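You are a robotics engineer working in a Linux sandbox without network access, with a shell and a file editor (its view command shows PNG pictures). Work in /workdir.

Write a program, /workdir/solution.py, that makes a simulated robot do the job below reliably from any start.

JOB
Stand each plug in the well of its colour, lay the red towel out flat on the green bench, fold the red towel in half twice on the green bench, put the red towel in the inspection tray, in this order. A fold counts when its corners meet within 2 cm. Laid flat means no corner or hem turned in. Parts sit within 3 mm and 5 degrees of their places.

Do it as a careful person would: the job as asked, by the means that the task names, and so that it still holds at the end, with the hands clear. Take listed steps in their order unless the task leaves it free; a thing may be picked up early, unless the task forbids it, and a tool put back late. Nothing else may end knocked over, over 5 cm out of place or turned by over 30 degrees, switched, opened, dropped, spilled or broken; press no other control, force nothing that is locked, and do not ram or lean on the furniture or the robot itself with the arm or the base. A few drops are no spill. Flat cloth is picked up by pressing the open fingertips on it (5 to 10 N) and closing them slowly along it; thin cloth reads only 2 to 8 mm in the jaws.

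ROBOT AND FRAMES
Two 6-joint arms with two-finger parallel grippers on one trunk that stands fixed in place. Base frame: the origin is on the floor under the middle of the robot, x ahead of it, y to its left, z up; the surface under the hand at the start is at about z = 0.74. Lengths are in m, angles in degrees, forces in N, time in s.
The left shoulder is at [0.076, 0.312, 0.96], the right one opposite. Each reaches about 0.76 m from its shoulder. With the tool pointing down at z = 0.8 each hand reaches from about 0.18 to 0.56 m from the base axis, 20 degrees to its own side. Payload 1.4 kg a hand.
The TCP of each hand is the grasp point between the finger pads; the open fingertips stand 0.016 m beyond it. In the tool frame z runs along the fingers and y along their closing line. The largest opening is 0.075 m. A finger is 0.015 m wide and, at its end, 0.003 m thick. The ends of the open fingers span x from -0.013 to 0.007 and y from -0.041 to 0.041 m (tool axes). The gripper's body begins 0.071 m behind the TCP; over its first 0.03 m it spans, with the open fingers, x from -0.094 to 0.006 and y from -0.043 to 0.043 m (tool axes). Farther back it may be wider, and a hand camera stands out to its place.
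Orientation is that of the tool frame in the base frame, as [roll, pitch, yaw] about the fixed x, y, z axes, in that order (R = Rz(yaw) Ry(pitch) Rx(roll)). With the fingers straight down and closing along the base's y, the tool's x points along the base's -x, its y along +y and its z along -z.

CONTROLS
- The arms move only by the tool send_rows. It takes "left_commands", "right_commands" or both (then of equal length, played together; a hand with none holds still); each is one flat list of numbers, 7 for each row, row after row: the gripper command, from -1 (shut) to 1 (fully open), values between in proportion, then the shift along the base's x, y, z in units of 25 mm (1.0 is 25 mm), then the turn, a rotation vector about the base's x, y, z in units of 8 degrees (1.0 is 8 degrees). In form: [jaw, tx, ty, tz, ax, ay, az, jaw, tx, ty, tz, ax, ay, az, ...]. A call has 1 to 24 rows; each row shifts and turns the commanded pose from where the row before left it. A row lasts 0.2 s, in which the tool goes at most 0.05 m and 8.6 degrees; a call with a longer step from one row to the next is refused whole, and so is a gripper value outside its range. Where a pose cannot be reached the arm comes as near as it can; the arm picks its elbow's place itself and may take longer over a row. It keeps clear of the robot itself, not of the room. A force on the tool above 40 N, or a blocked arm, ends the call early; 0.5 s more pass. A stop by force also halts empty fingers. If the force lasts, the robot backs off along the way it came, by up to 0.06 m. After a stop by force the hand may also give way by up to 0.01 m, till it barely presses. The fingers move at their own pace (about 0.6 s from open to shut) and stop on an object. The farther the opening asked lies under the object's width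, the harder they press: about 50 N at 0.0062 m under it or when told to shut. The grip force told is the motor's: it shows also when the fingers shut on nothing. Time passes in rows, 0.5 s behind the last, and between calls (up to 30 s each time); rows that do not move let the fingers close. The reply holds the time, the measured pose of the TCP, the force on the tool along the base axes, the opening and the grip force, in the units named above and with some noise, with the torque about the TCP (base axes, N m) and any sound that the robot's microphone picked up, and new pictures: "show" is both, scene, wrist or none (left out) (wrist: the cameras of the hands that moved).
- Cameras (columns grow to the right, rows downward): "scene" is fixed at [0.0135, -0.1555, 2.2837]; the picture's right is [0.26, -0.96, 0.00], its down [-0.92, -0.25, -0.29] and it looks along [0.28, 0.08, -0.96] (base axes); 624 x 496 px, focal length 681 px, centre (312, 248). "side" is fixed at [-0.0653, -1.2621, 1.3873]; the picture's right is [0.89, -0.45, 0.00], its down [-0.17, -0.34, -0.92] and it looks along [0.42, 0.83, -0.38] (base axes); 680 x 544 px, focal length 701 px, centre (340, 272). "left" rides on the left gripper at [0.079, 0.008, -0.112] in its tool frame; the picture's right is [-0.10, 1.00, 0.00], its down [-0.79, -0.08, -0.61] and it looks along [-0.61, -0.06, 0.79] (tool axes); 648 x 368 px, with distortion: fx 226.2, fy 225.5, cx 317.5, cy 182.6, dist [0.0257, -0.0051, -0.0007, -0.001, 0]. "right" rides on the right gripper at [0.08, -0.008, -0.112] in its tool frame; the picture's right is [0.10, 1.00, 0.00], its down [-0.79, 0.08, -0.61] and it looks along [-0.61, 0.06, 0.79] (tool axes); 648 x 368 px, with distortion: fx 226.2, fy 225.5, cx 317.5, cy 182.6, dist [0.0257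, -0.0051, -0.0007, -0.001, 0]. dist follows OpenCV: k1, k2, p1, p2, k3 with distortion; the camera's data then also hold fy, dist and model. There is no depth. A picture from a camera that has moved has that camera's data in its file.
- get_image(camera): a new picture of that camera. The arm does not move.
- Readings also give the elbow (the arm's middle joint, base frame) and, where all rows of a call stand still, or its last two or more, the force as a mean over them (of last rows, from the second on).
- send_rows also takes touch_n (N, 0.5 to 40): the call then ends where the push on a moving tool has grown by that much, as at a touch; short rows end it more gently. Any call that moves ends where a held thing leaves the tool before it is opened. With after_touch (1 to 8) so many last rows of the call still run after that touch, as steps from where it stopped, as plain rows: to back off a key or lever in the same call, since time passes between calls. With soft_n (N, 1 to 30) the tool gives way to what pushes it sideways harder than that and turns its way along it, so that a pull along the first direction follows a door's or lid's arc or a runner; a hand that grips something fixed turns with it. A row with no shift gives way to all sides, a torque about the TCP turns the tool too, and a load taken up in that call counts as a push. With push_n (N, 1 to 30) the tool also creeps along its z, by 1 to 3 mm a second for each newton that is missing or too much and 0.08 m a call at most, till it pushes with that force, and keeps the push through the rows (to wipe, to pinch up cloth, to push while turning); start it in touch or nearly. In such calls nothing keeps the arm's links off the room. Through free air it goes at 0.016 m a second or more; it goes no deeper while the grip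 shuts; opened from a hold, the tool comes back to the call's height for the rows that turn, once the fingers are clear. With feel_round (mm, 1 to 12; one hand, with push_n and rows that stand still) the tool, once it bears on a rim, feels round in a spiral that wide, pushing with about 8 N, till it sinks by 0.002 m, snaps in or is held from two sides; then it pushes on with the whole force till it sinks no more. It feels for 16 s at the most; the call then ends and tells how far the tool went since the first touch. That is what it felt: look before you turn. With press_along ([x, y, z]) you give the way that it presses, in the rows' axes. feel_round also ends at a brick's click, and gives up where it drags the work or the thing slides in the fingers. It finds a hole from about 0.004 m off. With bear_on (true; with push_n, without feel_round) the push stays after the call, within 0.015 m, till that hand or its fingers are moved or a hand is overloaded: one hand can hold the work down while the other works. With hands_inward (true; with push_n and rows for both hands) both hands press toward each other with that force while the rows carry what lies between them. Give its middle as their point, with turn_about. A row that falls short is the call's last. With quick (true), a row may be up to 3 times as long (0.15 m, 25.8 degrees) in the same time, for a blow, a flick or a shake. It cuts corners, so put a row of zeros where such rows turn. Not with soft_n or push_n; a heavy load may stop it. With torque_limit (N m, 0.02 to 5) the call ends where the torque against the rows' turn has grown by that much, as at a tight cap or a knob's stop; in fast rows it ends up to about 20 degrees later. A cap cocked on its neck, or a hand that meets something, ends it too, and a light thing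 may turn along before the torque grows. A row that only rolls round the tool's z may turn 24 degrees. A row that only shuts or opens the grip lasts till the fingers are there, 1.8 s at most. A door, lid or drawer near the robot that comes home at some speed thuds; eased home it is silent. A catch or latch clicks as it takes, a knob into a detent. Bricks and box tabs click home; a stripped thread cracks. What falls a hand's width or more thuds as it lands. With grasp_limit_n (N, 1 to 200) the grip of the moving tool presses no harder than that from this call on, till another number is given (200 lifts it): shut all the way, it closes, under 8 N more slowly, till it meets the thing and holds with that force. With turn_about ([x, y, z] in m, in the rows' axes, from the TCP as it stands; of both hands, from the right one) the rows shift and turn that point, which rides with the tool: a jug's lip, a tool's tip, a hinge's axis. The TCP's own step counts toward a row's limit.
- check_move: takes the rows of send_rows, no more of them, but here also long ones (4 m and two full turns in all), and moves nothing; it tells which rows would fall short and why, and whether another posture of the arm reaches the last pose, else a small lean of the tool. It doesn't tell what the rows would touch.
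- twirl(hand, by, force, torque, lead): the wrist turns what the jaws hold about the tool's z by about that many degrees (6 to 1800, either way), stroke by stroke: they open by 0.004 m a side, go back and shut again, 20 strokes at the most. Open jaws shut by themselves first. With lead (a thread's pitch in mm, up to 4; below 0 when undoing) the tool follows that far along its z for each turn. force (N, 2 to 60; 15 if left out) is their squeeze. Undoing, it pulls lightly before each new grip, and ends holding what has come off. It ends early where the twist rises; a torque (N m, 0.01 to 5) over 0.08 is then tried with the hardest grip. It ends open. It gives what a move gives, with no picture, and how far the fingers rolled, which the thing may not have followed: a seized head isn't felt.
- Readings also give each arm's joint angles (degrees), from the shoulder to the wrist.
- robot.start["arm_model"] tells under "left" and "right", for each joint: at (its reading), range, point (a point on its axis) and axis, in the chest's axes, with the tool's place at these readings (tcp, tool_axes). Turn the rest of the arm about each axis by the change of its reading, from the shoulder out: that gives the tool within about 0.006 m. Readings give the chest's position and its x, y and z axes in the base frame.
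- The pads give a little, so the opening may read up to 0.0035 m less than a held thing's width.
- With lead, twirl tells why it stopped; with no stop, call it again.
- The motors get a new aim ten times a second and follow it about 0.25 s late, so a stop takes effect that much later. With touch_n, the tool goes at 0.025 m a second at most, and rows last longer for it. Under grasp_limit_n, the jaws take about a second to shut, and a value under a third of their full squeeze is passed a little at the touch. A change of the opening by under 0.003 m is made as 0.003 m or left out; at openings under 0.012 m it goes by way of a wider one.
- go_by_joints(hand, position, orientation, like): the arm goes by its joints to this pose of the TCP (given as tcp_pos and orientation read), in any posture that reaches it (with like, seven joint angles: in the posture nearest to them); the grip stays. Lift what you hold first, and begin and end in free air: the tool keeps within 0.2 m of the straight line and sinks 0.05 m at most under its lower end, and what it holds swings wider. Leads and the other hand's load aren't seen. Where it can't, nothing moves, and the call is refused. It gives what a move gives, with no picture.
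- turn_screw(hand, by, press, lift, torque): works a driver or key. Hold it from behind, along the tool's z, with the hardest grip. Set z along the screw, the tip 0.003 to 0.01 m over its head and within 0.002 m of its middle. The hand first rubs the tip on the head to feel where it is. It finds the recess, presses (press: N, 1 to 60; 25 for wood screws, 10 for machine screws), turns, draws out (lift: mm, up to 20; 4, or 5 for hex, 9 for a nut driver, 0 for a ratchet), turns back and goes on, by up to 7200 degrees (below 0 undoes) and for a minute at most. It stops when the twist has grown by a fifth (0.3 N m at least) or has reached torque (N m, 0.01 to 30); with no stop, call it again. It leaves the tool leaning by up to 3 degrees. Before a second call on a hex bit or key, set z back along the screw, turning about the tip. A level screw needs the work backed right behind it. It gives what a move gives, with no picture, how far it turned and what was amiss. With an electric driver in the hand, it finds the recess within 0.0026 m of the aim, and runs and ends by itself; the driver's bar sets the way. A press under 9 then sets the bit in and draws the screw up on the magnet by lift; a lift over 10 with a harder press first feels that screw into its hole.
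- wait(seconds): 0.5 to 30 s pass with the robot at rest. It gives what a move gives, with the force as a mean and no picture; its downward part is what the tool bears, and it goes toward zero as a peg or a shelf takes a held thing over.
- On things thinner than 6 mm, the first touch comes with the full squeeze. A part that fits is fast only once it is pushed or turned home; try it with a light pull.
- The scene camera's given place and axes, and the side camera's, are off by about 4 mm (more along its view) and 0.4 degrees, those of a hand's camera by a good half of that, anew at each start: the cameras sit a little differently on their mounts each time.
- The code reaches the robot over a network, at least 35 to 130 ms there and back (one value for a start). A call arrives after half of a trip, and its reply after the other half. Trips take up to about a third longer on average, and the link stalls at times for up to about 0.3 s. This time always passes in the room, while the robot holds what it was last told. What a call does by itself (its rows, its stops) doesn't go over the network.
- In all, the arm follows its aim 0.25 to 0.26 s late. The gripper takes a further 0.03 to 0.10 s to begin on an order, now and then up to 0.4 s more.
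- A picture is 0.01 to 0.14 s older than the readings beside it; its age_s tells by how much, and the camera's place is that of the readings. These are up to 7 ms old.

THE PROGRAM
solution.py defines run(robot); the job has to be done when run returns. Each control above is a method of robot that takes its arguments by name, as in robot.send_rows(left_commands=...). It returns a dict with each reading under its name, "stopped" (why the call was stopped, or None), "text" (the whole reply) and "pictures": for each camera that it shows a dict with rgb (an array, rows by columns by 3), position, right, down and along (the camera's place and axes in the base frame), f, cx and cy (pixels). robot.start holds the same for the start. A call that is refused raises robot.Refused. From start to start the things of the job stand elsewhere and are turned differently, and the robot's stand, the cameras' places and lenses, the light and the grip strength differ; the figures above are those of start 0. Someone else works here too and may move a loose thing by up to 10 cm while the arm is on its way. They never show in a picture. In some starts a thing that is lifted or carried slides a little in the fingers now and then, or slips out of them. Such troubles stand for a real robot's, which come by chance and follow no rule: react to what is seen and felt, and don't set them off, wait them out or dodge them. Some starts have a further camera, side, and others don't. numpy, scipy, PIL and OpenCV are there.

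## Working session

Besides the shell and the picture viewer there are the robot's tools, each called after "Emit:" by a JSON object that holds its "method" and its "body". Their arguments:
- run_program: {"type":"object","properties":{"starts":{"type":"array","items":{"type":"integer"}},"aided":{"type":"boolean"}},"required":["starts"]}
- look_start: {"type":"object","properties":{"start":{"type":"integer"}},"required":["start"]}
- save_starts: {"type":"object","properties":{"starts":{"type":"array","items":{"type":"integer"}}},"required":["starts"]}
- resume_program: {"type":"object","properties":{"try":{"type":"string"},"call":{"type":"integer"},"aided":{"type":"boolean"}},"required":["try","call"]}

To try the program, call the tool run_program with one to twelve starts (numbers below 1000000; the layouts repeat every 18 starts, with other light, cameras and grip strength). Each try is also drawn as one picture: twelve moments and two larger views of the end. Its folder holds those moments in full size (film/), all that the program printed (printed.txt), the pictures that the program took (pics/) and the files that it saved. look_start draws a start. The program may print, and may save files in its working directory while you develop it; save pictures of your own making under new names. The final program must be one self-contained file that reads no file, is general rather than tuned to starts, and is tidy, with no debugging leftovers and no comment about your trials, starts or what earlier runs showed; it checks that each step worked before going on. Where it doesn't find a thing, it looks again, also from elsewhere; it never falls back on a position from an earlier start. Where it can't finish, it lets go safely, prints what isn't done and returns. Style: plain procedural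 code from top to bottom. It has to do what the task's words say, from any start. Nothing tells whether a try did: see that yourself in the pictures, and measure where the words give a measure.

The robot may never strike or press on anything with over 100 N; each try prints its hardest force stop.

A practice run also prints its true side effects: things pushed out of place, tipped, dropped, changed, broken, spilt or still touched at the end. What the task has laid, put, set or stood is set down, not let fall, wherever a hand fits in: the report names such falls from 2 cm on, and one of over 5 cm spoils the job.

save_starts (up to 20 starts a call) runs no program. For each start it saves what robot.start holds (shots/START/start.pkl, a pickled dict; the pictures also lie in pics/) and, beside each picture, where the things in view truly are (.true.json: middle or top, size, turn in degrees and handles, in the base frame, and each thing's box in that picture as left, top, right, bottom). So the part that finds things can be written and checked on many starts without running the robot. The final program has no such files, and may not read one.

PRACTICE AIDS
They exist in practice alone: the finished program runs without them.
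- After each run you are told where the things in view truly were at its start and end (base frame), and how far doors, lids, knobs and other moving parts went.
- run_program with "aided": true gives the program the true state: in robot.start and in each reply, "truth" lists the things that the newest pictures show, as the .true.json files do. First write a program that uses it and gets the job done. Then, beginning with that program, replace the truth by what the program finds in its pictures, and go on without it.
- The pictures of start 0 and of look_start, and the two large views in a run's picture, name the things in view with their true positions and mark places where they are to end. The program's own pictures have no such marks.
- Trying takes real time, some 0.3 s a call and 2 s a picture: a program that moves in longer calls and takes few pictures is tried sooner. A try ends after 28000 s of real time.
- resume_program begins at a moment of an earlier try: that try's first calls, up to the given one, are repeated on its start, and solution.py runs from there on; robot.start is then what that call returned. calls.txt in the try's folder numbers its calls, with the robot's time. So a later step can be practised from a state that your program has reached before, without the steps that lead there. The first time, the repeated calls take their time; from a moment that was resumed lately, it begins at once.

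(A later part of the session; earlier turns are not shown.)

```bash
cd /workdir; cat src/70_cloth_moves.py dev/devtools.py dev/towel_exp.py dev/exp_p3.py dev/build.sh dev/lib.py dev/t22.py
```

```text
# ---------------------------------------------------------------- handling cloth

def tip_place(point, axes):
    """Where the TCP is when the lowest part of the fingertips is at this point."""
    return point - axes @ [np.interp(axes[2, 0], [-0.15, 0.15], [0.006, -0.010]), 0, TIP]


def pinch_hold(job, around, hand, point, closing, leeway=45):
    """The best way for a hand to pinch cloth at a point with its jaws closing about along a heading; or None."""
    holds = []
    for off, side, lean in itertools.product(range(-leeway, leeway + 1, 15), (-90, 90), (0, 12, 24, 36, 46, -15, -30)):
        yaw = closing + np.radians(off + side)
        axes = tool_axes(yaw, np.radians(lean))
        cost = pose_cost(job, around, hand, tip_place(at_height(point, point[2] + 0.003), axes), axes)
        holds.append(Record(cost=cost + (lean / 18) ** 2 + (off / 30) ** 2, hand=hand, point=point, yaw=yaw, axes=axes))
    best = min(holds, key=lambda hold: hold.cost)
    return best if best.cost < np.inf else None


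def pinch(job, hold, opening, force=8):
    """Press the open fingertips on the cloth and close them slowly along it. True if they have some."""
    hand, axes, place = hold.hand, hold.axes, tip_place(hold.point, hold.axes)
    job.arms[hand].opening = opening
    travel(job, hand, place + 0.03 * EZ, axes, rest=1)
    settle(job, hand, place + 0.03 * EZ, axes)
    move(job, {hand: [(place + 0.001 * EZ, axes)]}, speed=0.04, touch_n=TOUCH)
    state(job, hand, "on cloth", (pose(job, hand)[0] - place) * 1000)  #DEV
    send(job, {hand: [[jaw(job, hand), 0, 0, 0, 0, 0, 0]] * 4}, push_n=force, press_along=[0, 0, -1])
    state(job, hand, "pressed", (pose(job, hand)[0] - place) * 1000)  #DEV
    set_jaws(job, hand, 0.0, rows=10, push_n=force, press_along=[0, 0, -1])
    state(job, hand, "pinched", (pose(job, hand)[0] - place) * 1000)  #DEV
    shift(job, hand, 0.012 * EZ, speed=0.05, rest=1)
    state(job, hand, "raised", (pose(job, hand)[0] - place) * 1000)  #DEV
    if job.reply[hand + "_grip_width"] < CLOTH_LEAST:
        return False
    job.arms[hand].least_width = CLOTH_LEAST / 2
    return True


def carrying_pose(job, hand, point, yaw):
    """The most upright pose with the fingertips at this point; or None."""
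    out = heading(point - arm_base(job, hand))
    yaw = out + np.clip((yaw - out + np.pi) % (2 * np.pi) - np.pi, -1.8, 1.8)
    for lean in (0, 10, -10, 20, -20, 30, -30, 40, 50, 60, 70, 80, 90):
        axes = tool_axes(yaw, np.radians(lean), out)
        place = point - TIP * axes[:, 2]
        q = motor_joints(job, hand, place, axes)
        if slack(q) > 5 and room(job, hand, q, 0.01) > 0.01:
            return place, axes
    return None


def carrying_paths(job, lines, yaws):
    """Poses that lead the fingertips of hands through rows of points, in step; None if that cannot be done."""
    count = [2 + int(max(length(line[i + 1] - line[i]) for line in lines.values()) / 0.04)
             for i in range(len(next(iter(lines.values()))) - 1)]
    paths = {}
    for hand, line in lines.items():
        points = np.vstack([np.linspace(a, b, n)[1:] for a, b, n in zip(line, line[1:], count)])
        turns = np.linspace(*yaws[hand], len(points))
        paths[hand] = [carrying_pose(job, hand, point, yaw) for point, yaw in zip(points, turns)]
        if any(step is None for step in paths[hand]):
            return None
    if len(paths) == 2:
        for steps in zip(*paths.values()):
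            if arm_gap(*(arm_balls(job, hand, motor_joints(job, hand, *step), 0.01) for hand, step in zip(paths, steps))) < 0.01:
                return None
    return paths


def tip(job, hand):
    place, axes = pose(job, hand)
    return place + TIP * axes[:, 2]


def let_go(job, hands, away=0.0):
    """Open the jaws gently and rise clear of the cloth."""
    set_jaws(job, hands, 0.03, rows=3)
    poses = {hand: pose(job, hand) for hand in hands}
    move(job, {hand: [(place + away + 0.03 * EZ, axes), (place + away + 0.09 * EZ, axes)] for hand, (place, axes) in poses.items()}, speed=0.08)


import pickle, os, sys, time
DEV = Record(n=0, notes=None, truth=None, truth0=None, calls=0, t0=time.time())
def note(*a):
    if DEV.notes is None:
        DEV.notes = open('notes.txt', 'w') if os.path.exists('calls.txt') or '/runs/' in os.getcwd() else sys.stdout
    with np.printoptions(precision=3, suppress=True, linewidth=200):
        print('[%d]' % DEV.calls, *[round(float(x), 4) if isinstance(x, (float, np.floating)) else x for x in a], file=DEV.notes, flush=True)
def dev_view(job, name, view, picture):
    if '/runs/' not in os.getcwd(): return
    DEV.n += 1
    os.makedirs('v', exist_ok=True)
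    d = {k: v for k, v in vars(view).items() if k not in ('rgb', 'soft', 'light', 'bench', 'wood', 'red', 'hidden', 'shades')}
    d['png'] = cv2.imencode('.png', np.asarray(picture['rgb'])[..., ::-1])[1]
    d['hid'] = cv2.imencode('.png', (view.hidden > 0.5).astype(np.uint8))[1]; d.pop('gripper', None); d.update(rack=job.rack, leaflet=job.leaflet and vars(job.leaflet), truth0=DEV.truth0)
    d.update(truth=DEV.truth, origin=job.origin, frame=job.frame, calls=DEV.calls, name=name)
    pickle.dump(d, open('v/%03d_%s.pkl' % (DEV.n, name), 'wb'))
    view.tag = DEV.n
class Spy:
    def __init__(s, robot):
        s._r = robot; s.start = robot.start; s.Refused = robot.Refused; DEV.truth = DEV.truth0 = robot.start.get('truth')
    def __getattr__(s, name):
        f = getattr(s._r, name)
        def g(**kw):
            DEV.calls += 1
            r = f(**kw)
            if r.get('pictures'): DEV.truth = r.get('truth')
            if r.get('stopped') and 'touch' not in r['stopped']: note('STOP', r['stopped'][:110])
            for k in r:
                if 'sound' in k or 'heard' in k: note('SOUND', k, r[k])
            return r
        return g
def true_thing(job, name):
    found = [t for t in DEV.truth or [] if t['name'] == name]
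    return found[-1] if found else None
def true_frame(truth, frame):
    b = [t for t in truth if t['name'] == 'green bench' and 'top' in t][0]
    yaw = heading(frame[:, 0]); y = np.radians(b['yaw']); y += np.round((yaw - y) / (np.pi / 2)) * np.pi / 2
    return np.array(b['top']), rotation(EZ * y)
def to_bench(job, p):
    o, f = true_frame(DEV.truth0, job.frame) if DEV.truth0 else (job.origin, job.frame)
    return (np.asarray(p, float) - o) @ f
def checkpoint(job, name):
    note('CHECKPOINT', name, 'call', DEV.calls, 'clock', job.reply.get('clock'))
    pickle.dump(({k: v for k, v in vars(job).items() if k not in ('robot', 'reply')}, DEV.calls), open('state_%s.pkl' % name, 'wb'))
def restore(robot, path):
    d, DEV.calls = pickle.load(open(path, 'rb'))
    job = Record(robot=robot, **d)
    job.reply = robot.wait(seconds=0.5)
    return job
def state(job, h, tag='', *more):
    r = job.reply; note(tag, h, pose(job, h)[0], 'F', r[h + '_force'], 'w', r[h + '_grip_width'], r[h + '_grip_force'], (r['stopped'] or '')[:16], *more)
def true_plug(job, colour):
    t = true_thing(job, colour + ' setting plug')
    return t and (to_bench(job, t['centre']), t['tilt'])
def check_plug(job, colour, fit, foot=None):
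    t = true_plug(job, colour)
    note('  plug', colour, fit and round(float(fit.score), 2), fit and t and (fit.foot + 0.028 * fit.up - t[0]) * 1000, t, fit and np.degrees(np.arccos(fit.up[2])), '' if foot is None else (fit.foot - foot) * 1000)
def check_held(job, hand, colour, view, grip, fit):
    t = true_plug(job, colour)
    note('  held', colour, 'w', job.reply[hand + '_grip_width'], round(float(fit.score), 2), t and ((view.tool[0] + view.tool[1] @ grip + 0.028 * EZ - t[0]) * 1000, (fit.foot + 0.028 * EZ - t[0]) * 1000, t[1]), 'drift', drift(job, hand, view) * 1000)
def towel_truth(job, tag=''):
    t = true_thing(job, 'red towel')
    if not t: return None
    C = to_bench(job, t['own_corners'])
    note('TOWEL', tag, C.ravel(), 'open', t['lies_open'], 'top', round(t['top_z'] - 0.74, 3), 'sides', length(C - np.roll(C, 1, 0)))
    return C
def side_shot(job):
    try: job.robot.get_image(camera='side')
    except Exception: pass
def start_number():
    import re
    return int(re.findall(r'start(\d+)', os.getcwd())[-1])
def shots(job,tag,wrist=True):
    view=look_at_bench(job); C=towel_truth(job,tag); side_shot(job)
    if wrist:
        mid=at_height(map_place(np.argwhere(job.towel_map).mean(0)),0.0)
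        h=min(HANDS,key=lambda h:length(arm_base(job,h)-mid)); out=heading(mid-arm_base(job,h))
        P=carrying_pose(job,h,mid+0.2*EZ-0.03*direction(out),out)
        if P: travel(job,h,*P,rest=1); hand_view(job,h)
    job.towel_map=job.towel_map&False
    return C,at_height(C.mean(0),0)
def hang_and_lay(job,c,mid,lean_test=None):
    inward=unit(at_height(mid-c,0)); pt=at_height(c,0)+0.022*inward
    around=surroundings(job)
    holds=[h for h in (pinch_hold(job,around,h,pt,heading(inward)+np.pi/2) for h in HANDS) if h]
    for hold in sorted(holds,key=lambda h:h.cost):
        h=hold.hand; out=heading(pt-arm_base(job,h))
        for y0,y1 in ((-0.10,0.40),(0.42,-0.08)) if h=='left' else ((0.42,-0.08),(-0.10,0.40),(0.36,-0.12)):
            line=np.array([pt+0.03*EZ,[(pt[0]-0.2)/2,(pt[1]+0.15)/2,0.43],[-0.2,y0,0.44],[-0.2,y1,0.015]])
            paths=carrying_paths(job,{h:line},{h:(hold.yaw,hold.yaw)})
            if paths: break
        if paths: break
    else:
        note('no way'); return False
    note('HOLD',h,hold.cost,pt,np.degrees(np.arcsin(-hold.axes[2,0])),y0,y1)
    park(job,other_hand(h),away=True)
    if not pinch(job,hold,0.05): let_go(job,[h]); return False
    k=int(np.argmin([length(p[0]-line[2]) for p in paths[h]]))
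    move(job,{h:paths[h][:k+1]},speed=0.15,rest=4); state(job,h,'hanging'); side_shot(job); towel_truth(job,'hang')
    move(job,{h:paths[h][k+1:]},speed=0.12,rest=1); state(job,h,'laid')
    let_go(job,[h]); return True
def towel_test(job):
    C,mid=shots(job,'start',False)
    i=max(range(4),key=lambda i:length(C[i,:2]-mid[:2]))
    for k in range(3):
        try: ok=hang_and_lay(job,C[i],at_height(C[(i+2)%4],0))
        except Slipped as e:
            note('SLIPPED'); ok=False; let_go(job,[e.args[0]])
        C,mid=shots(job,'lay%d'%k); checkpoint(job,'lay%d'%k)
        if ok: i=(i+2)%4
def shots(job,tag,wrist=True):
    view=look_at_bench(job); C=towel_truth(job,tag); side_shot(job)
    if wrist:
        mid=at_height(map_place(np.argwhere(job.towel_map).mean(0)),0.0)
        h=min(HANDS,key=lambda h:length(arm_base(job,h)-mid)); out=heading(mid-arm_base(job,h))
        P=carrying_pose(job,h,mid+0.2*EZ-0.03*direction(out),out)
        if P: travel(job,h,*P,rest=1); hand_view(job,h)
    job.towel_map=job.towel_map&False
    return C,at_height(C.mean(0),0)
def hang_and_lay(job,c,mid,lean_test=None):
    inward=unit(at_height(mid-c,0)); pt=at_height(c,0)+0.022*inward
    around=surroundings(job)
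    holds=[h for h in (pinch_hold(job,around,h,pt,heading(inward)+np.pi/2) for h in HANDS) if h]
    for hold in sorted(holds,key=lambda h:h.cost):
        h=hold.hand; out=heading(pt-arm_base(job,h))
        for y0,y1 in ((-0.10,0.40),(0.42,-0.08)) if h=='left' else ((0.42,-0.08),(-0.10,0.40),(0.36,-0.12)):
            line=np.array([pt+0.03*EZ,[(pt[0]-0.2)/2,(pt[1]+0.15)/2,0.43],[-0.2,y0,0.44],[-0.2,y1,0.015]])
            paths=carrying_paths(job,{h:line},{h:(hold.yaw,hold.yaw)})
            if paths: break
        if paths: break
    else:
        note('no way'); return False
    note('HOLD',h,hold.cost,pt,np.degrees(np.arcsin(-hold.axes[2,0])),y0,y1)
    park(job,other_hand(h),away=True)
    if not pinch(job,hold,0.05): let_go(job,[h]); return False
    k=int(np.argmin([length(p[0]-line[2]) for p in paths[h]]))
    move(job,{h:paths[h][:k+1]},speed=0.15,rest=4); state(job,h,'hanging'); side_shot(job); towel_truth(job,'hang')
    move(job,{h:paths[h][k+1:]},speed=0.12,rest=1); state(job,h,'laid')
    let_go(job,[h]); return True
def towel_test(job):
    C,mid=shots(job,'start',False)
    i=max(range(4),key=lambda i:length(C[i,:2]-mid[:2]))
    for k in range(3):
        try: ok=hang_and_lay(job,C[i],at_height(C[(i+2)%4],0))
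        except Slipped as e:
            note('SLIPPED'); ok=False; let_go(job,[e.args[0]])
        C,mid=shots(job,'lay%d'%k); checkpoint(job,'lay%d'%k)
        if ok: i=(i+2)%4
def topple(job):
    view=look_at_bench(job)
    for c,fit in plugs_in(job,view,COLOURS).items():
        if fit.score>0.6: note_plug(job,c,fit)
    rng=np.random.default_rng(int(os.getcwd().split('start')[-1]))
    for c in rng.permutation(list(job.plugs))[:3]:
        c=str(c); around=surroundings(job,c)
        takes=ways_to_hold(job,around,c,job.plugs[c].foot,EZ,[(h,l) for h in HANDS for l in (36,46)])
        if not takes: continue
        t=min(takes.values(),key=lambda t:t.cost)
        try:
            if take_plug(job,c,t) is None: continue
            for k in range(500):
                R=tool_axes(rng.uniform(-2,2),np.radians(-20)); P=at_height(t.foot,0.075)+np.r_[rng.uniform(-0.15,0.1,2),0]
                if reach(job,t.hand,P,R)>3 and P[0]>-0.2 and P[1]<0.3: break
            travel(job,t.hand,P,R,height=0.08,rest=1)
        except Slipped: pass
        set_jaws(job,t.hand,0.05,rows=3)
    job.plugs={}
def run(robot):
    job=new_job(Spy(robot))
    survey(job)
    for h in HANDS:
        calibrate(job,h)
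    checkpoint(job,'cal')
    try:
        if int(os.getcwd().split('start')[-1])>=18: topple(job)
        seat_plugs(job)
    except Trouble as e:
        print('TROUBLE',e)
    look_at_bench(job)
    checkpoint(job,'plugs')
    if start_number()<18: towel_test(job)
#!/bin/bash
# usage: build.sh [experiment.py]   (dev build)   |   build.sh final
cd /workdir
if [ "$1" == "final" ]; then
  cat src/*.py | grep -v '#DEV$' > solution.py
elif [ -n "$1" ]; then
  cat $(ls src/*.py | grep -v 90_) dev/devtools.py dev/$1 > solution.py
else
  cat src/*.py dev/devtools.py > solution.py
fi
python3 -m py_compile solution.py && wc -l solution.py
import glob, os
_src=''.join(open(f).read() for f in sorted(glob.glob('/workdir/src/*.py')))+open('/workdir/dev/devtools.py').read()
open('/workdir/dev/_all.py','w').write(_src)
from _all import *
import _all, json
np.set_printoptions(suppress=True,linewidth=200,precision=3)
def load_view(path):
    d=pickle.load(open(path,'rb')); v=Record(**d); v.raw=cv2.imdecode(v.png,1); v.rgb=v.raw[...,::-1].astype(np.float32); add_colours(v); v.hidden=cv2.imdecode(v.hid,0).astype(np.float32) if 'hid' in d else np.zeros_like(v.light); v.job=Record(rack=d.get('rack'),leaflet=d.get('leaflet') and Record(**d['leaflet']),frame=v.frame,origin=v.origin); return v
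def sheet(ims,cols,path='/workdir/dev/a.png',scale=1):
    h=max(i.shape[0] for i in ims); w=max(i.shape[1] for i in ims); rows=-(-len(ims)//cols)
    out=np.zeros((rows*h,cols*w,3),np.uint8)
    for k,i in enumerate(ims):
        i=np.clip(i,0,255).astype(np.uint8); i=i if i.ndim==3 else cv2.cvtColor(i,cv2.COLOR_GRAY2BGR)
        out[k//cols*h:k//cols*h+i.shape[0],k%cols*w:k%cols*w+i.shape[1]]=i
    cv2.imwrite(path,out if scale==1 else cv2.resize(out,None,fx=scale,fy=scale,interpolation=cv2.INTER_AREA if scale<1 else cv2.INTER_CUBIC))
def dots(im,uv,col=(255,0,255),r=1):
    for u in np.reshape(uv,(-1,2)):
        if np.all(np.abs(u)<5000): cv2.circle(im,(int(round(u[0])),int(round(u[1]))),r,col,-1)
class FakeRobot:
    def __init__(s,pics): s.pics=pics
    def get_image(s,camera): return {'pictures':s.pics}
from lib import *
# run n1 n2 ...  -> sheet of raw views
r=sys.argv[1]; ims=[]
for n in sys.argv[2:]:
    if n[0]=='c':
        fs=[f for f in sorted(glob.glob(f'../runs/{r}/v/*.pkl')) if pickle.load(open(f,'rb'))['calls']==int(n[1:])]
    else: fs=glob.glob(f'../runs/{r}/v/{int(n):03d}_*')
    v=load_view(fs[0]); im=v.raw.copy(); cv2.putText(im,fs[0].split('/')[-1]+' c%d'%v.calls,(2,14),0,0.5,(255,0,255),1); ims.append(im)
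sheet(ims,3 if len(ims)!=4 else 2)
```

```bash
cd /workdir; grep -v "view\|tip " runs/008_start5/notes.txt | cut -c1-210 | head -150
```

```text
[3] rack [-0.26  -0.288  6.284] leaflet (array([ 0.104, -0.082,  0.   ]), 0.215)
[15] calibrated left 4 [-0.251 -0.073 -0.156  0.667 -1.338 -0.612  0.153  0.598  0.519] [ 0.964 -4.817 -4.654  1.995  0.946  0.35 ]
[33] calibrated right 0 [ 0.073  0.07  -0.228 -3.063  6.327 -3.712  0.228  0.352  0.501] [-10.284  19.6    -1.249  -0.756  -0.066   3.581]
[33] CHECKPOINT cal call 33 clock 58.6
[35] PLAN blue left 3.4381 [-0.119  0.427  0.   ] [0. 0. 1.] [-0.289  0.202  0.   ] -0.0
[38]   plug blue 0.92 [ 2.956 -0.156 -0.   ] (array([-0.121,  0.427,  0.028]), 0) 0.0 
[42] gripped left [-0.116  0.427  0.045] F [-1.0, -0.5, 1.4] w 0.015 57.5 
[46] STOP stopped in row 8 (left hand): the force on the tool changed by as much as was asked; the commanded pose now li
[46] set down left [-0.288  0.2    0.044] F [1.0, -0.6, 1.9] w 0.015 57.0 stopped in row 8 [-0.     0.    -0.001]
[48] PLAN blue right 0.2876 [-0.289  0.202  0.   ] [0. 0. 1.] [-0.253 -0.347  0.008] -0.0
[52]   plug blue None None (array([-0.268,  0.104,  0.028]), 0) None 
[55]   plug blue None None (array([-0.268,  0.104,  0.028]), 0) None 
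[59]   plug blue 0.51 [ 2.929 27.325 31.115] (array([-0.268,  0.104,  0.028]), 0) 0.0 
[64]   plug blue 0.71 [40.588 31.572 -9.522] (array([-0.268,  0.104,  0.028]), 0) 28.4045 
[64] PLAN black right 1.6788 [-0.241  0.31   0.   ] [0. 0. 1.] [-0.253 -0.387  0.008] 12.0
[67]   plug black None None (array([-0.242,  0.311,  0.028]), 0) None 
[70]   plug black None None (array([-0.242,  0.311,  0.028]), 0) None 
[75]   plug black 0.39 [23.555 23.5   21.014] (array([-0.242,  0.311,  0.028]), 0) 0.0 
[77]   plug black 0.66 [ 0.754  1.991 -2.086] (array([-0.242,  0.311,  0.028]), 0) 0.0 
[77] PLAN white left 3.4116 [-0.237  0.368  0.   ] [0. 0. 1.] [-0.289  0.202  0.   ] -0.0
[80]   plug white 0.83 [ 0.347  0.006 -0.   ] (array([-0.239,  0.367,  0.028]), 0) 0.0 
[84] gripped left [-0.236  0.367  0.045] F [0.4, 0.0, 2.4] w 0.0145 54.3 
[88] STOP stopped in row 7 (left hand): the force on the tool changed by as much as was asked; the commanded pose now li
[88] set down left [-0.287  0.2    0.046] F [0.5, -1.1, 2.2] w 0.0145 54.0 stopped in row 7 [0.    0.    0.001]
[90] PLAN white right 0.2725 [-0.289  0.202  0.   ] [0. 0. 1.] [-0.253 -0.187  0.008] -0.0
[94]   plug white None None (array([-0.291,  0.199,  0.028]), 0) None 
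[97]   plug white None None (array([-0.291,  0.199,  0.028]), 0) None 
[101]   plug white 0.42 [ 7.282 16.118 37.616] (array([-0.291,  0.199,  0.028]), 0) 0.0 
[106]   plug white 0.55 [ 7.89  17.623 41.956] (array([-0.291,  0.199,  0.028]), 0) 0.0 
[106] PLAN yellow right 2.5869 [-0.281  0.378  0.   ] [0. 0. 1.] [-0.253 -0.227  0.008] -15.0
[109]   plug yellow None None (array([-0.282,  0.38 ,  0.028]), 0) None 
[111]   plug yellow None None (array([-0.282,  0.38 ,  0.028]), 0) None 
[115]   plug yellow None None (array([-0.282,  0.38 ,  0.028]), 0) None 
[117]   plug yellow 0.88 [ 0.438  0.257 -1.958] (array([-0.282,  0.38 ,  0.028]), 0) 0.0 
[117] PLAN green left 4.1389 [-0.134  0.309  0.   ] [0. 0. 1.] [-0.209  0.242  0.   ] -0.0
[120]   plug green 0.92 [ 0.545 -0.646 -0.   ] (array([-0.135,  0.31 ,  0.028]), 0) 0.0 
[129] gripped left [-0.134  0.31   0.044] F [-1.9, 0.3, -0.7] w 0.0133 57.3 
[133] STOP stopped in row 8 (left hand): the force on the tool changed by as much as was asked; the commanded pose now li
[133] set down left [-0.208  0.242  0.043] F [-0.3, 0.2, 3.1] w 0.0133 57.0 stopped in row 8 [ 0.     0.    -0.001]
[135] PLAN green right 0.8776 [-0.209  0.242  0.   ] [0. 0. 1.] [-0.253 -0.307  0.008] -0.0
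[141]   plug green 0.63 [ 3.319  8.541 -0.   ] (array([-0.209,  0.239,  0.028]), 0) 0.0 
[145] gripped right [-0.205  0.246  0.044] F [0.0, 0.1, 0.1] w 0.0 43.6 
[149]   plug green None None (array([-0.214,  0.249,  0.028]), 0) None 
[153]   plug green 0.6 [ 8.978  7.799 17.159] (array([-0.214,  0.249,  0.028]), 0) 0.0 
[153] PLAN orange left 4.8387 [-0.056  0.327  0.   ] [0. 0. 1.] [-0.289  0.002  0.   ] 24.0
[156]   plug orange 1.0 [ 0.237  0.706 -0.   ] (array([-0.056,  0.329,  0.028]), 0) 0.0 
[163] gripped left [-0.053  0.33   0.046] F [-0.3, 0.3, 0.9] w 0.0145 49.9 
[167] STOP stopped in row 7 (left hand): the force on the tool changed by as much as was asked; the commanded pose now li
[167] set down left [-0.288 -0.001  0.046] F [0.2, -0.2, 2.4] w 0.0145 49.8 stopped in row 7 [-0.    -0.     0.001]
[169] PLAN orange right 0.3443 [-0.289  0.002  0.   ] [0. 0. 1.] [-0.253 -0.267  0.008] -0.0
[174]   plug orange 0.81 [ 3.209  6.341 -0.   ] (array([-0.29 , -0.003,  0.028]), 0) 0.0 
[179] gripped right [-0.284  0.005  0.045] F [2.1, 0.4, -0.8] w 0.0 44.2 
[183]   plug orange None None (array([-0.305, -0.011,  0.028]), 0) None 
[187]   plug orange 0.46 [2.699 4.557 4.651] (array([-0.305, -0.011,  0.028]), 0) 0.0 
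[189]   plug orange 0.94 [ 0.58   2.408 -1.078] (array([-0.305, -0.011,  0.028]), 0) 0.0 
[189] PLAN white right 0.3645 [-0.283  0.217  0.   ] [0. 0. 1.] [-0.253 -0.187  0.008] -0.0
[195]   plug white 0.71 [ 9.017 23.879 -0.   ] (array([-0.291,  0.199,  0.028]), 0) 0.0 
[204] gripped right [-0.28   0.224  0.045] F [-2.2, -1.3, 0.7] w 0.0 44.0 
[208]   plug white None None (array([-0.299,  0.186,  0.028]), 0) None 
[212]   plug white 0.46 [ 7.13  16.53  29.392] (array([-0.299,  0.186,  0.028]), 0) 0.0 
[214]   plug white 0.85 [0.555 2.172 1.654] (array([-0.299,  0.186,  0.028]), 0) 0.0 
[214] PLAN green right 0.9945 [-0.205  0.257  0.   ] [0. 0. 1.] [-0.253 -0.307  0.008] -0.0
[219]   plug green 0.63 [ 3.606  6.689 -0.   ] (array([-0.214,  0.249,  0.028]), 0) 0.0 
[228] gripped right [-0.21   0.252  0.042] F [0.2, 0.5, -0.5] w 0.0 43.8 
[232]   plug green None None (array([-0.218,  0.258,  0.028]), 0) None 
[237]   plug green 0.56 [ 7.805  9.22  15.269] (array([-0.218,  0.258,  0.028]), 0) 0.0 
[237] PLAN yellow right 3.4092 [-0.282  0.38   0.   ] [0. 0. 1.] [-0.253 -0.227  0.008] -15.0
[243]   plug yellow 0.88 [ 0.438  0.257 -0.   ] (array([-0.282,  0.38 ,  0.028]), 0) 0.0 
[248] gripped right [-0.279  0.38   0.045] F [-2.6, -3.2, 1.4] w 0.0088 57.2 
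[252]   plug yellow None None (array([-0.282,  0.38 ,  0.028]), 0) None 
[257]   plug yellow 0.68 [ 6.928 17.59  26.652] (array([-0.282,  0.38 ,  0.028]), 0) 0.0 
[257] PLAN black right 1.9628 [-0.241  0.313  0.   ] [0. 0. 1.] [-0.253 -0.387  0.008] -0.0
[262]   plug black 0.66 [ 4.754  4.991 -0.   ] (array([-0.246,  0.308,  0.028]), 0) 0.0 
[271] gripped right [-0.24   0.311  0.044] F [0.0, 0.6, -0.7] w 0.0104 57.6 
[274]   rack 3 [ 0.689 -0.575  0.264]
[277] set down right [-0.24   0.311  0.042] F [-2.6, -2.7, 8.3] w 0.0104 56.9  [ 0.     0.    -0.002]
[282] PLAN orange right 0.3368 [-0.304 -0.009  0.   ] [0. 0. 1.] [-0.253 -0.267  0.008] -0.0
[285]   plug orange 0.83 [ 1.239  7.658 -0.   ] (array([-0.305, -0.011,  0.028]), 0) 0.0 
[293] SOUND heard thud
[293] gripped right [-0.3   -0.003  0.046] F [0.9, -0.8, -0.1] w 0.0 40.5 
[294] SOUND heard thud, thud
[297]   plug orange None None (array([-0.731, -0.629, -0.729]), 98) None 
[299]   plug orange None None (array([-0.731, -0.629, -0.729]), 98) None 
[304]   plug orange None None (array([-0.731, -0.629, -0.729]), 98) None 
[304] PLAN blue right 4.5227 [-0.215  0.139 -0.006] [-0.459 -0.123  0.88 ] [-0.169 -0.078  0.   ] 27.3538
[309]   plug blue 0.61 [46.759 40.096 -9.522] (array([-0.268,  0.104,  0.028]), 0) 28.4045 
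[311] STOP stopped in row 4 (right hand): the force on the tool changed by as much as was asked; the commanded pose now l
[311] gripped right [-0.22   0.146  0.048] F [0.8, 1.2, 0.7] w 0.0299 0.1 stopped in row 4
[315]   plug orange None None (array([-0.731, -0.629, -0.729]), 98) None 
[315]   plug blue None None (array([-0.268,  0.104,  0.028]), 0) None 
[319]   plug orange None None (array([-0.731, -0.629, -0.729]), 98) None 
[319]   plug blue 0.51 [ 3.633 12.687 16.852] (array([-0.268,  0.104,  0.028]), 0) 0.0 
[321]   plug orange None None (array([-0.731, -0.629, -0.729]), 98) None 
[321]   plug blue 0.91 [0.674 0.843 0.449] (array([-0.268,  0.104,  0.028]), 0) 0.0 
[321] PLAN white right 0.3551 [-0.298  0.188  0.   ] [0. 0. 1.] [-0.253 -0.187  0.008] -0.0
[326]   plug white None None (array([-0.299,  0.186,  0.028]), 0) None 
[329]   plug white None None (array([-0.299,  0.186,  0.028]), 0) None 
[329]   plug orange None None (array([-0.731, -0.629, -0.729]), 98) None 
[333]   plug white 0.48 [ 6.701 13.149 30.55 ] (array([-0.299,  0.186,  0.028]), 0) 0.0 
[333]   plug orange None None (array([-0.731, -0.629, -0.729]), 98) None 
[335]   plug white 0.82 [0.587 2.093 0.79 ] (array([-0.299,  0.186,  0.028]), 0) 0.0 
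[335]   plug orange None None (array([-0.731, -0.629, -0.729]), 98) None 
[335] PLAN green right 1.0327 [-0.21   0.267  0.   ] [0. 0. 1.] [-0.253 -0.307  0.008] 12.0
[340]   plug green None None (array([-0.219,  0.255,  0.028]), 0) None 
[343]   plug orange None None (array([-0.731, -0.629, -0.729]), 98) None 
[343]   plug green None None (array([-0.219,  0.255,  0.028]), 0) None 
[348]   plug orange None None (array([-0.731, -0.629, -0.729]), 98) None 
[348]   plug green 0.6 [12.876 12.957 23.296] (array([-0.219,  0.255,  0.028]), 0) 0.0 
[350]   plug orange None None (array([-0.731, -0.629, -0.729]), 98) None 
[350] PLAN yellow left 5.0184 [-0.275  0.398  0.   ] [0. 0. 1.] [-0.289  0.002  0.   ] 24.0
[353]   plug yellow None None (array([-0.282,  0.38 ,  0.028]), 0) None 
[356]   plug yellow None None (array([-0.282,  0.38 ,  0.028]), 0) None 
[356]   plug orange None None (array([-0.731, -0.629, -0.729]), 98) None 
[360]   plug yellow None None (array([-0.282,  0.38 ,  0.028]), 0) None 
[360]   plug orange None None (array([-0.731, -0.629, -0.729]), 98) None 
[364]   plug yellow 0.92 [ 0.046  0.035 -1.761] (array([-0.282,  0.38 ,  0.028]), 0) 0.0 
[364]   plug orange None None (array([-0.731, -0.629, -0.729]), 98) None 
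[364] PLAN black right 1.9286 [-0.241  0.313  0.   ] [0. 0. 1.] [-0.253 -0.387  0.008] -0.0
[369]   plug black None None (array([-0.254,  0.322,  0.028]), 0) None 
[371]   plug orange None None (array([-0.731, -0.629, -0.729]), 98) None 
[371]   plug black None None (array([-0.254,  0.322,  0.028]), 0) None 
[376]   plug orange None None (array([-0.731, -0.629, -0.729]), 98) None 
[376]   plug black 0.44 [ 9.942 11.74  19.85 ] (array([-0.254,  0.322,  0.028]), 0) 0.0 
[381]   plug orange None None (array([-0.731, -0.629, -0.729]), 98) None 
[381]   plug black 0.57 [14.509 13.856  7.383] (array([-0.254,  0.322,  0.028]), 0) 0.0 
[381] PLAN blue right 0.3479 [-0.267  0.105  0.   ] [0. 0. 1.] [-0.253 -0.347  0.008] -0.0
[384]   plug blue None None (array([-0.268,  0.104,  0.028]), 0) None 
[386]   plug orange None None (array([-0.731, -0.629, -0.729]), 98) None 
[386]   plug blue None None (array([-0.268,  0.104,  0.028]), 0) None 
[390]   plug orange None None (array([-0.731, -0.629, -0.729]), 98) None 
[390]   plug blue 0.47 [ 4.178  8.291 18.107] (array([-0.268,  0.104,  0.028]), 0) 0.0 
[392]   plug orange None None (array([-0.731, -0.629, -0.729]), 98) None 
[392]   plug blue 0.89 [0.59  2.411 1.509] (array([-0.268,  0.104,  0.028]), 0) 0.0 
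[392] PLAN white right 0.3533 [-0.298  0.188  0.   ] [0. 0. 1.] [-0.253 -0.187  0.008] -0.0
[396]   plug white 0.82 [ 0.587  2.093 -0.   ] (array([-0.299,  0.186,  0.028]), 0) 0.0 
[403] gripped right [-0.296  0.191  0.044] F [-1.7, -1.7, 0.4] w 0.0 43.1 
[407]   plug white None None (array([-0.275,  0.222,  0.008]), 93) None 
[407]   plug orange None None (array([-0.731, -0.629, -0.729]), 98) None 
[411]   plug white 0.41 [13.076 -4.609 23.566] (array([-0.275,  0.222,  0.008]), 93) 0.0 
[411]   plug orange None None (array([-0.731, -0.629, -0.729]), 98) None 
[413]   plug white 0.8 [0.772 3.137 2.39 ] (array([-0.275,  0.222,  0.008]), 93) 93.0 
[413]   plug orange None None (array([-0.731, -0.629, -0.729]), 98) None 
[413] PLAN green right 1.034 [-0.206  0.268  0.   ] [0. 0. 1.] [-0.253 -0.307  0.008] 12.0
[418]   plug green 0.6 [12.876 12.957 -0.   ] (array([-0.219,  0.255,  0.028]), 0) 0.0 
[427] gripped right [-0.205  0.27   0.046] F [-2.8, -1.6, 0.8] w 0.0 43.7 
[431]   plug orange None None (array([-0.731, -0.629, -0.729]), 98) None 
[431]   plug green None None (array([-0.213,  0.197,  0.012]), 98) None 
[436]   plug orange None None (array([-0.731, -0.629, -0.729]), 98) None 
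[436]   plug green 0.51 [ 7.629 -0.77  22.127] (array([-0.213,  0.197,  0.012]), 98) 35.6021 
[438]   plug orange None None (array([-0.731, -0.629, -0.729]), 98) None 
```

View /workdir/runs/008_start5/film.png

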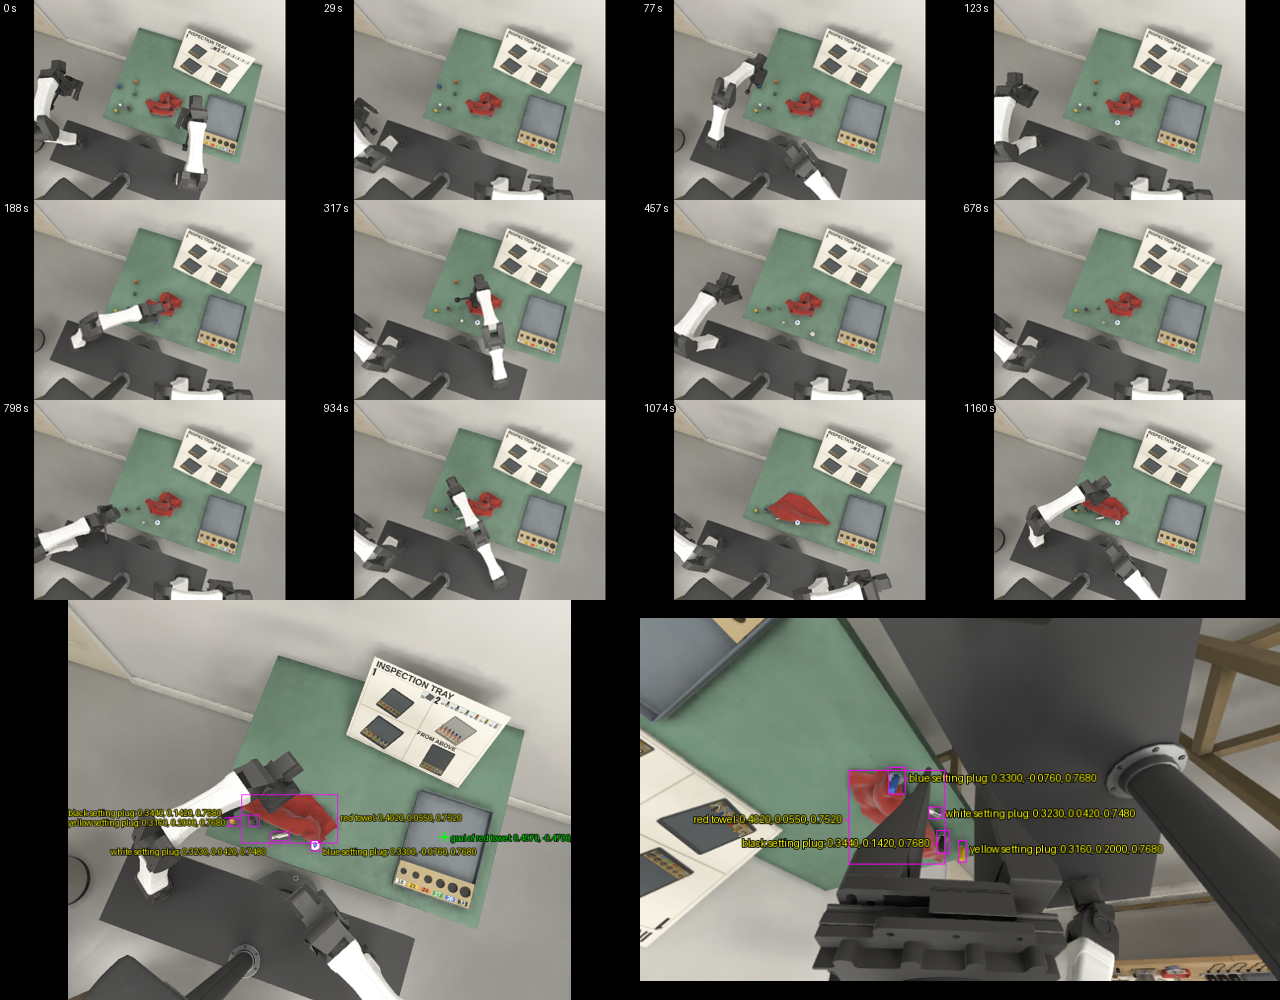

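```bash
cd /workdir; head -50 runs/008_start5/notes.txt | cut -c1-200; ls runs/008_start5/v | head -20; cd dev; python3 t22.py 008_start5 8 9 10 11 12 13
```

```text
[3] rack [-0.26  -0.288  6.284] leaflet (array([ 0.104, -0.082,  0.   ]), 0.215)
[5] view left agree 216 surprise 0.9 [-2.786 -2.792  0.932] [ 0.785 -1.084  0.705]
[5]   tip left -1 [-2.238  4.225]
[5]   tip left 1 [ 0.75  -0.041]
[7] view left agree 38 surprise 1.8 [-1.51  -1.458 -1.296] [-0.075  0.097  0.359]
[7]   tip left 1 [-0.112 -0.02 ]
[9] view left agree 84 surprise 2.1 [ 1.192 -2.553  0.606] [-0.202 -0.013  0.091]
[9]   tip left -1 [-0.042  0.211]
[9]   tip left 1 [ 0.104 -0.027]
[11] view left agree 45 surprise 1.1 [-0.003 -0.109 -0.489] [ 0.257 -0.076  0.215]
[13] view left agree 187 surprise 1.1 [-2.27   0.449 -0.061] [-0.147 -0.038  0.003]
[13]   tip left 1 [ 0.175 -0.008]
[15] view left agree 61 surprise 2.5 [ 1.934 -0.149 -1.108] [ 0.202 -0.035 -0.096]
[15]   tip left 1 [-0.048 -0.043]
[15] calibrated left 4 [-0.251 -0.073 -0.156  0.667 -1.338 -0.612  0.153  0.598  0.519] [ 0.964 -4.817 -4.654  1.995  0.946  0.35 ]
[19] view right agree 30 surprise 14.8 [ 3.502 13.629 -2.612] [-3.735 -7.352  0.982]
[19]   tip right -1 [-2.233  4.244]
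[21] view right agree 2 surprise 0.0 [-0.168  0.042 -0.37 ] [ 0.059 -0.058  0.135]
[21]   tip right 1 [ 4.205 -0.019]
[23] view right agree 12 surprise 0.6 [0.122 2.656 0.669] [-0.095  0.417 -0.746]
[23]   tip right -1 [-0.439 -0.015]
[23]   tip right 1 [0.164 0.216]
[25] view right agree 0 surprise 0.0 [-0. -0.  0.] [-0. -0.  0.]
[25]   tip right -1 [-0.202 -0.021]
[25]   tip right 1 [-0.018 -0.028]
[27] view right agree 12 surprise 7.0 [-10.676   6.541   4.519] [-0.993  0.956 -1.879]
[27]   tip right 1 [ 0.188 -0.037]
[29] view right agree 9 surprise 0.0 [-0.182 -0.427  0.072] [ 0.011 -0.019  0.038]
[29]   tip right 1 [ 0.063 -0.041]
[31] view right agree 0 surprise 0.0 [0. 0. 0.] [-0.  0. -0.]
[31]   tip right -1 [-0.192  0.488]
[31]   tip right 1 [ 0.206 -0.032]
[33] view right agree 1 surprise 0.1 [-0.085 -0.016 -0.714] [ 0.245 -0.017  0.269]
[33]   tip right 1 [ 0.035 -0.028]
[33] calibrated right 0 [ 0.073  0.07  -0.228 -3.063  6.327 -3.712  0.228  0.352  0.501] [-10.284  19.6    -1.249  -0.756  -0.066   3.581]
[33] CHECKPOINT cal call 33 clock 58.6
[35] PLAN blue left 3.4381 [-0.119  0.427  0.   ] [0. 0. 1.] [-0.289  0.202  0.   ] -0.0
[38] view left agree 12 surprise 0.0 [-0.006 -0.095 -0.071] [ 0.009  0.024 -0.035]
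[38]   plug blue 0.92 [ 2.956 -0.156 -0.   ] (array([-0.121,  0.427,  0.028]), 0) 0.0 
[42] gripped left [-0.116  0.427  0.045] F [-1.0, -0.5, 1.4] w 0.015 57.5 
[46] STOP stopped in row 8 (left hand): the force on the tool changed by as much as was asked; the commanded pose now li
[46] set down left [-0.288  0.2    0.044] F [1.0, -0.6, 1.9] w 0.015 57.0 stopped in row 8 [-0.     0.    -0.001]
[48] PLAN blue right 0.2876 [-0.289  0.202  0.   ] [0. 0. 1.] [-0.253 -0.347  0.008] -0.0
[52] view right agree 2 surprise 0.4 [-3.704 -1.656 -1.961] [ 0.421 -0.012  0.647]
[52]   plug blue None None (array([-0.268,  0.104,  0.028]), 0) None 
[55] view right agree 12 surprise 0.0 [0.35  0.022 0.632] [-0.12   0.072 -0.031]
[55]   plug blue None None (array([-0.268,  0.104,  0.028]), 0) None 
[59] view left agree 216 surprise 4.1 [-0.714 -0.531  1.213] [-0.346  0.493  0.039]
[59]   plug blue 0.51 [ 2.929 27.325 31.115] (array([-0.268,  0.104,  0.028]), 0) 0.0 
[64] view right agree 1 surprise 0.2 [-0.554  0.21   0.121] [-0.582 -0.003 -0.238]
001_scene.pkl
002_left.pkl
003_left.pkl
004_left.pkl
005_left.pkl
006_left.pkl
007_left.pkl
008_right.pkl
009_right.pkl
010_right.pkl
011_right.pkl
012_right.pkl
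013_right.pkl
014_right.pkl
015_right.pkl
016_scene.pkl
017_left.pkl
018_right.pkl
019_right.pkl
020_left.pkl
```

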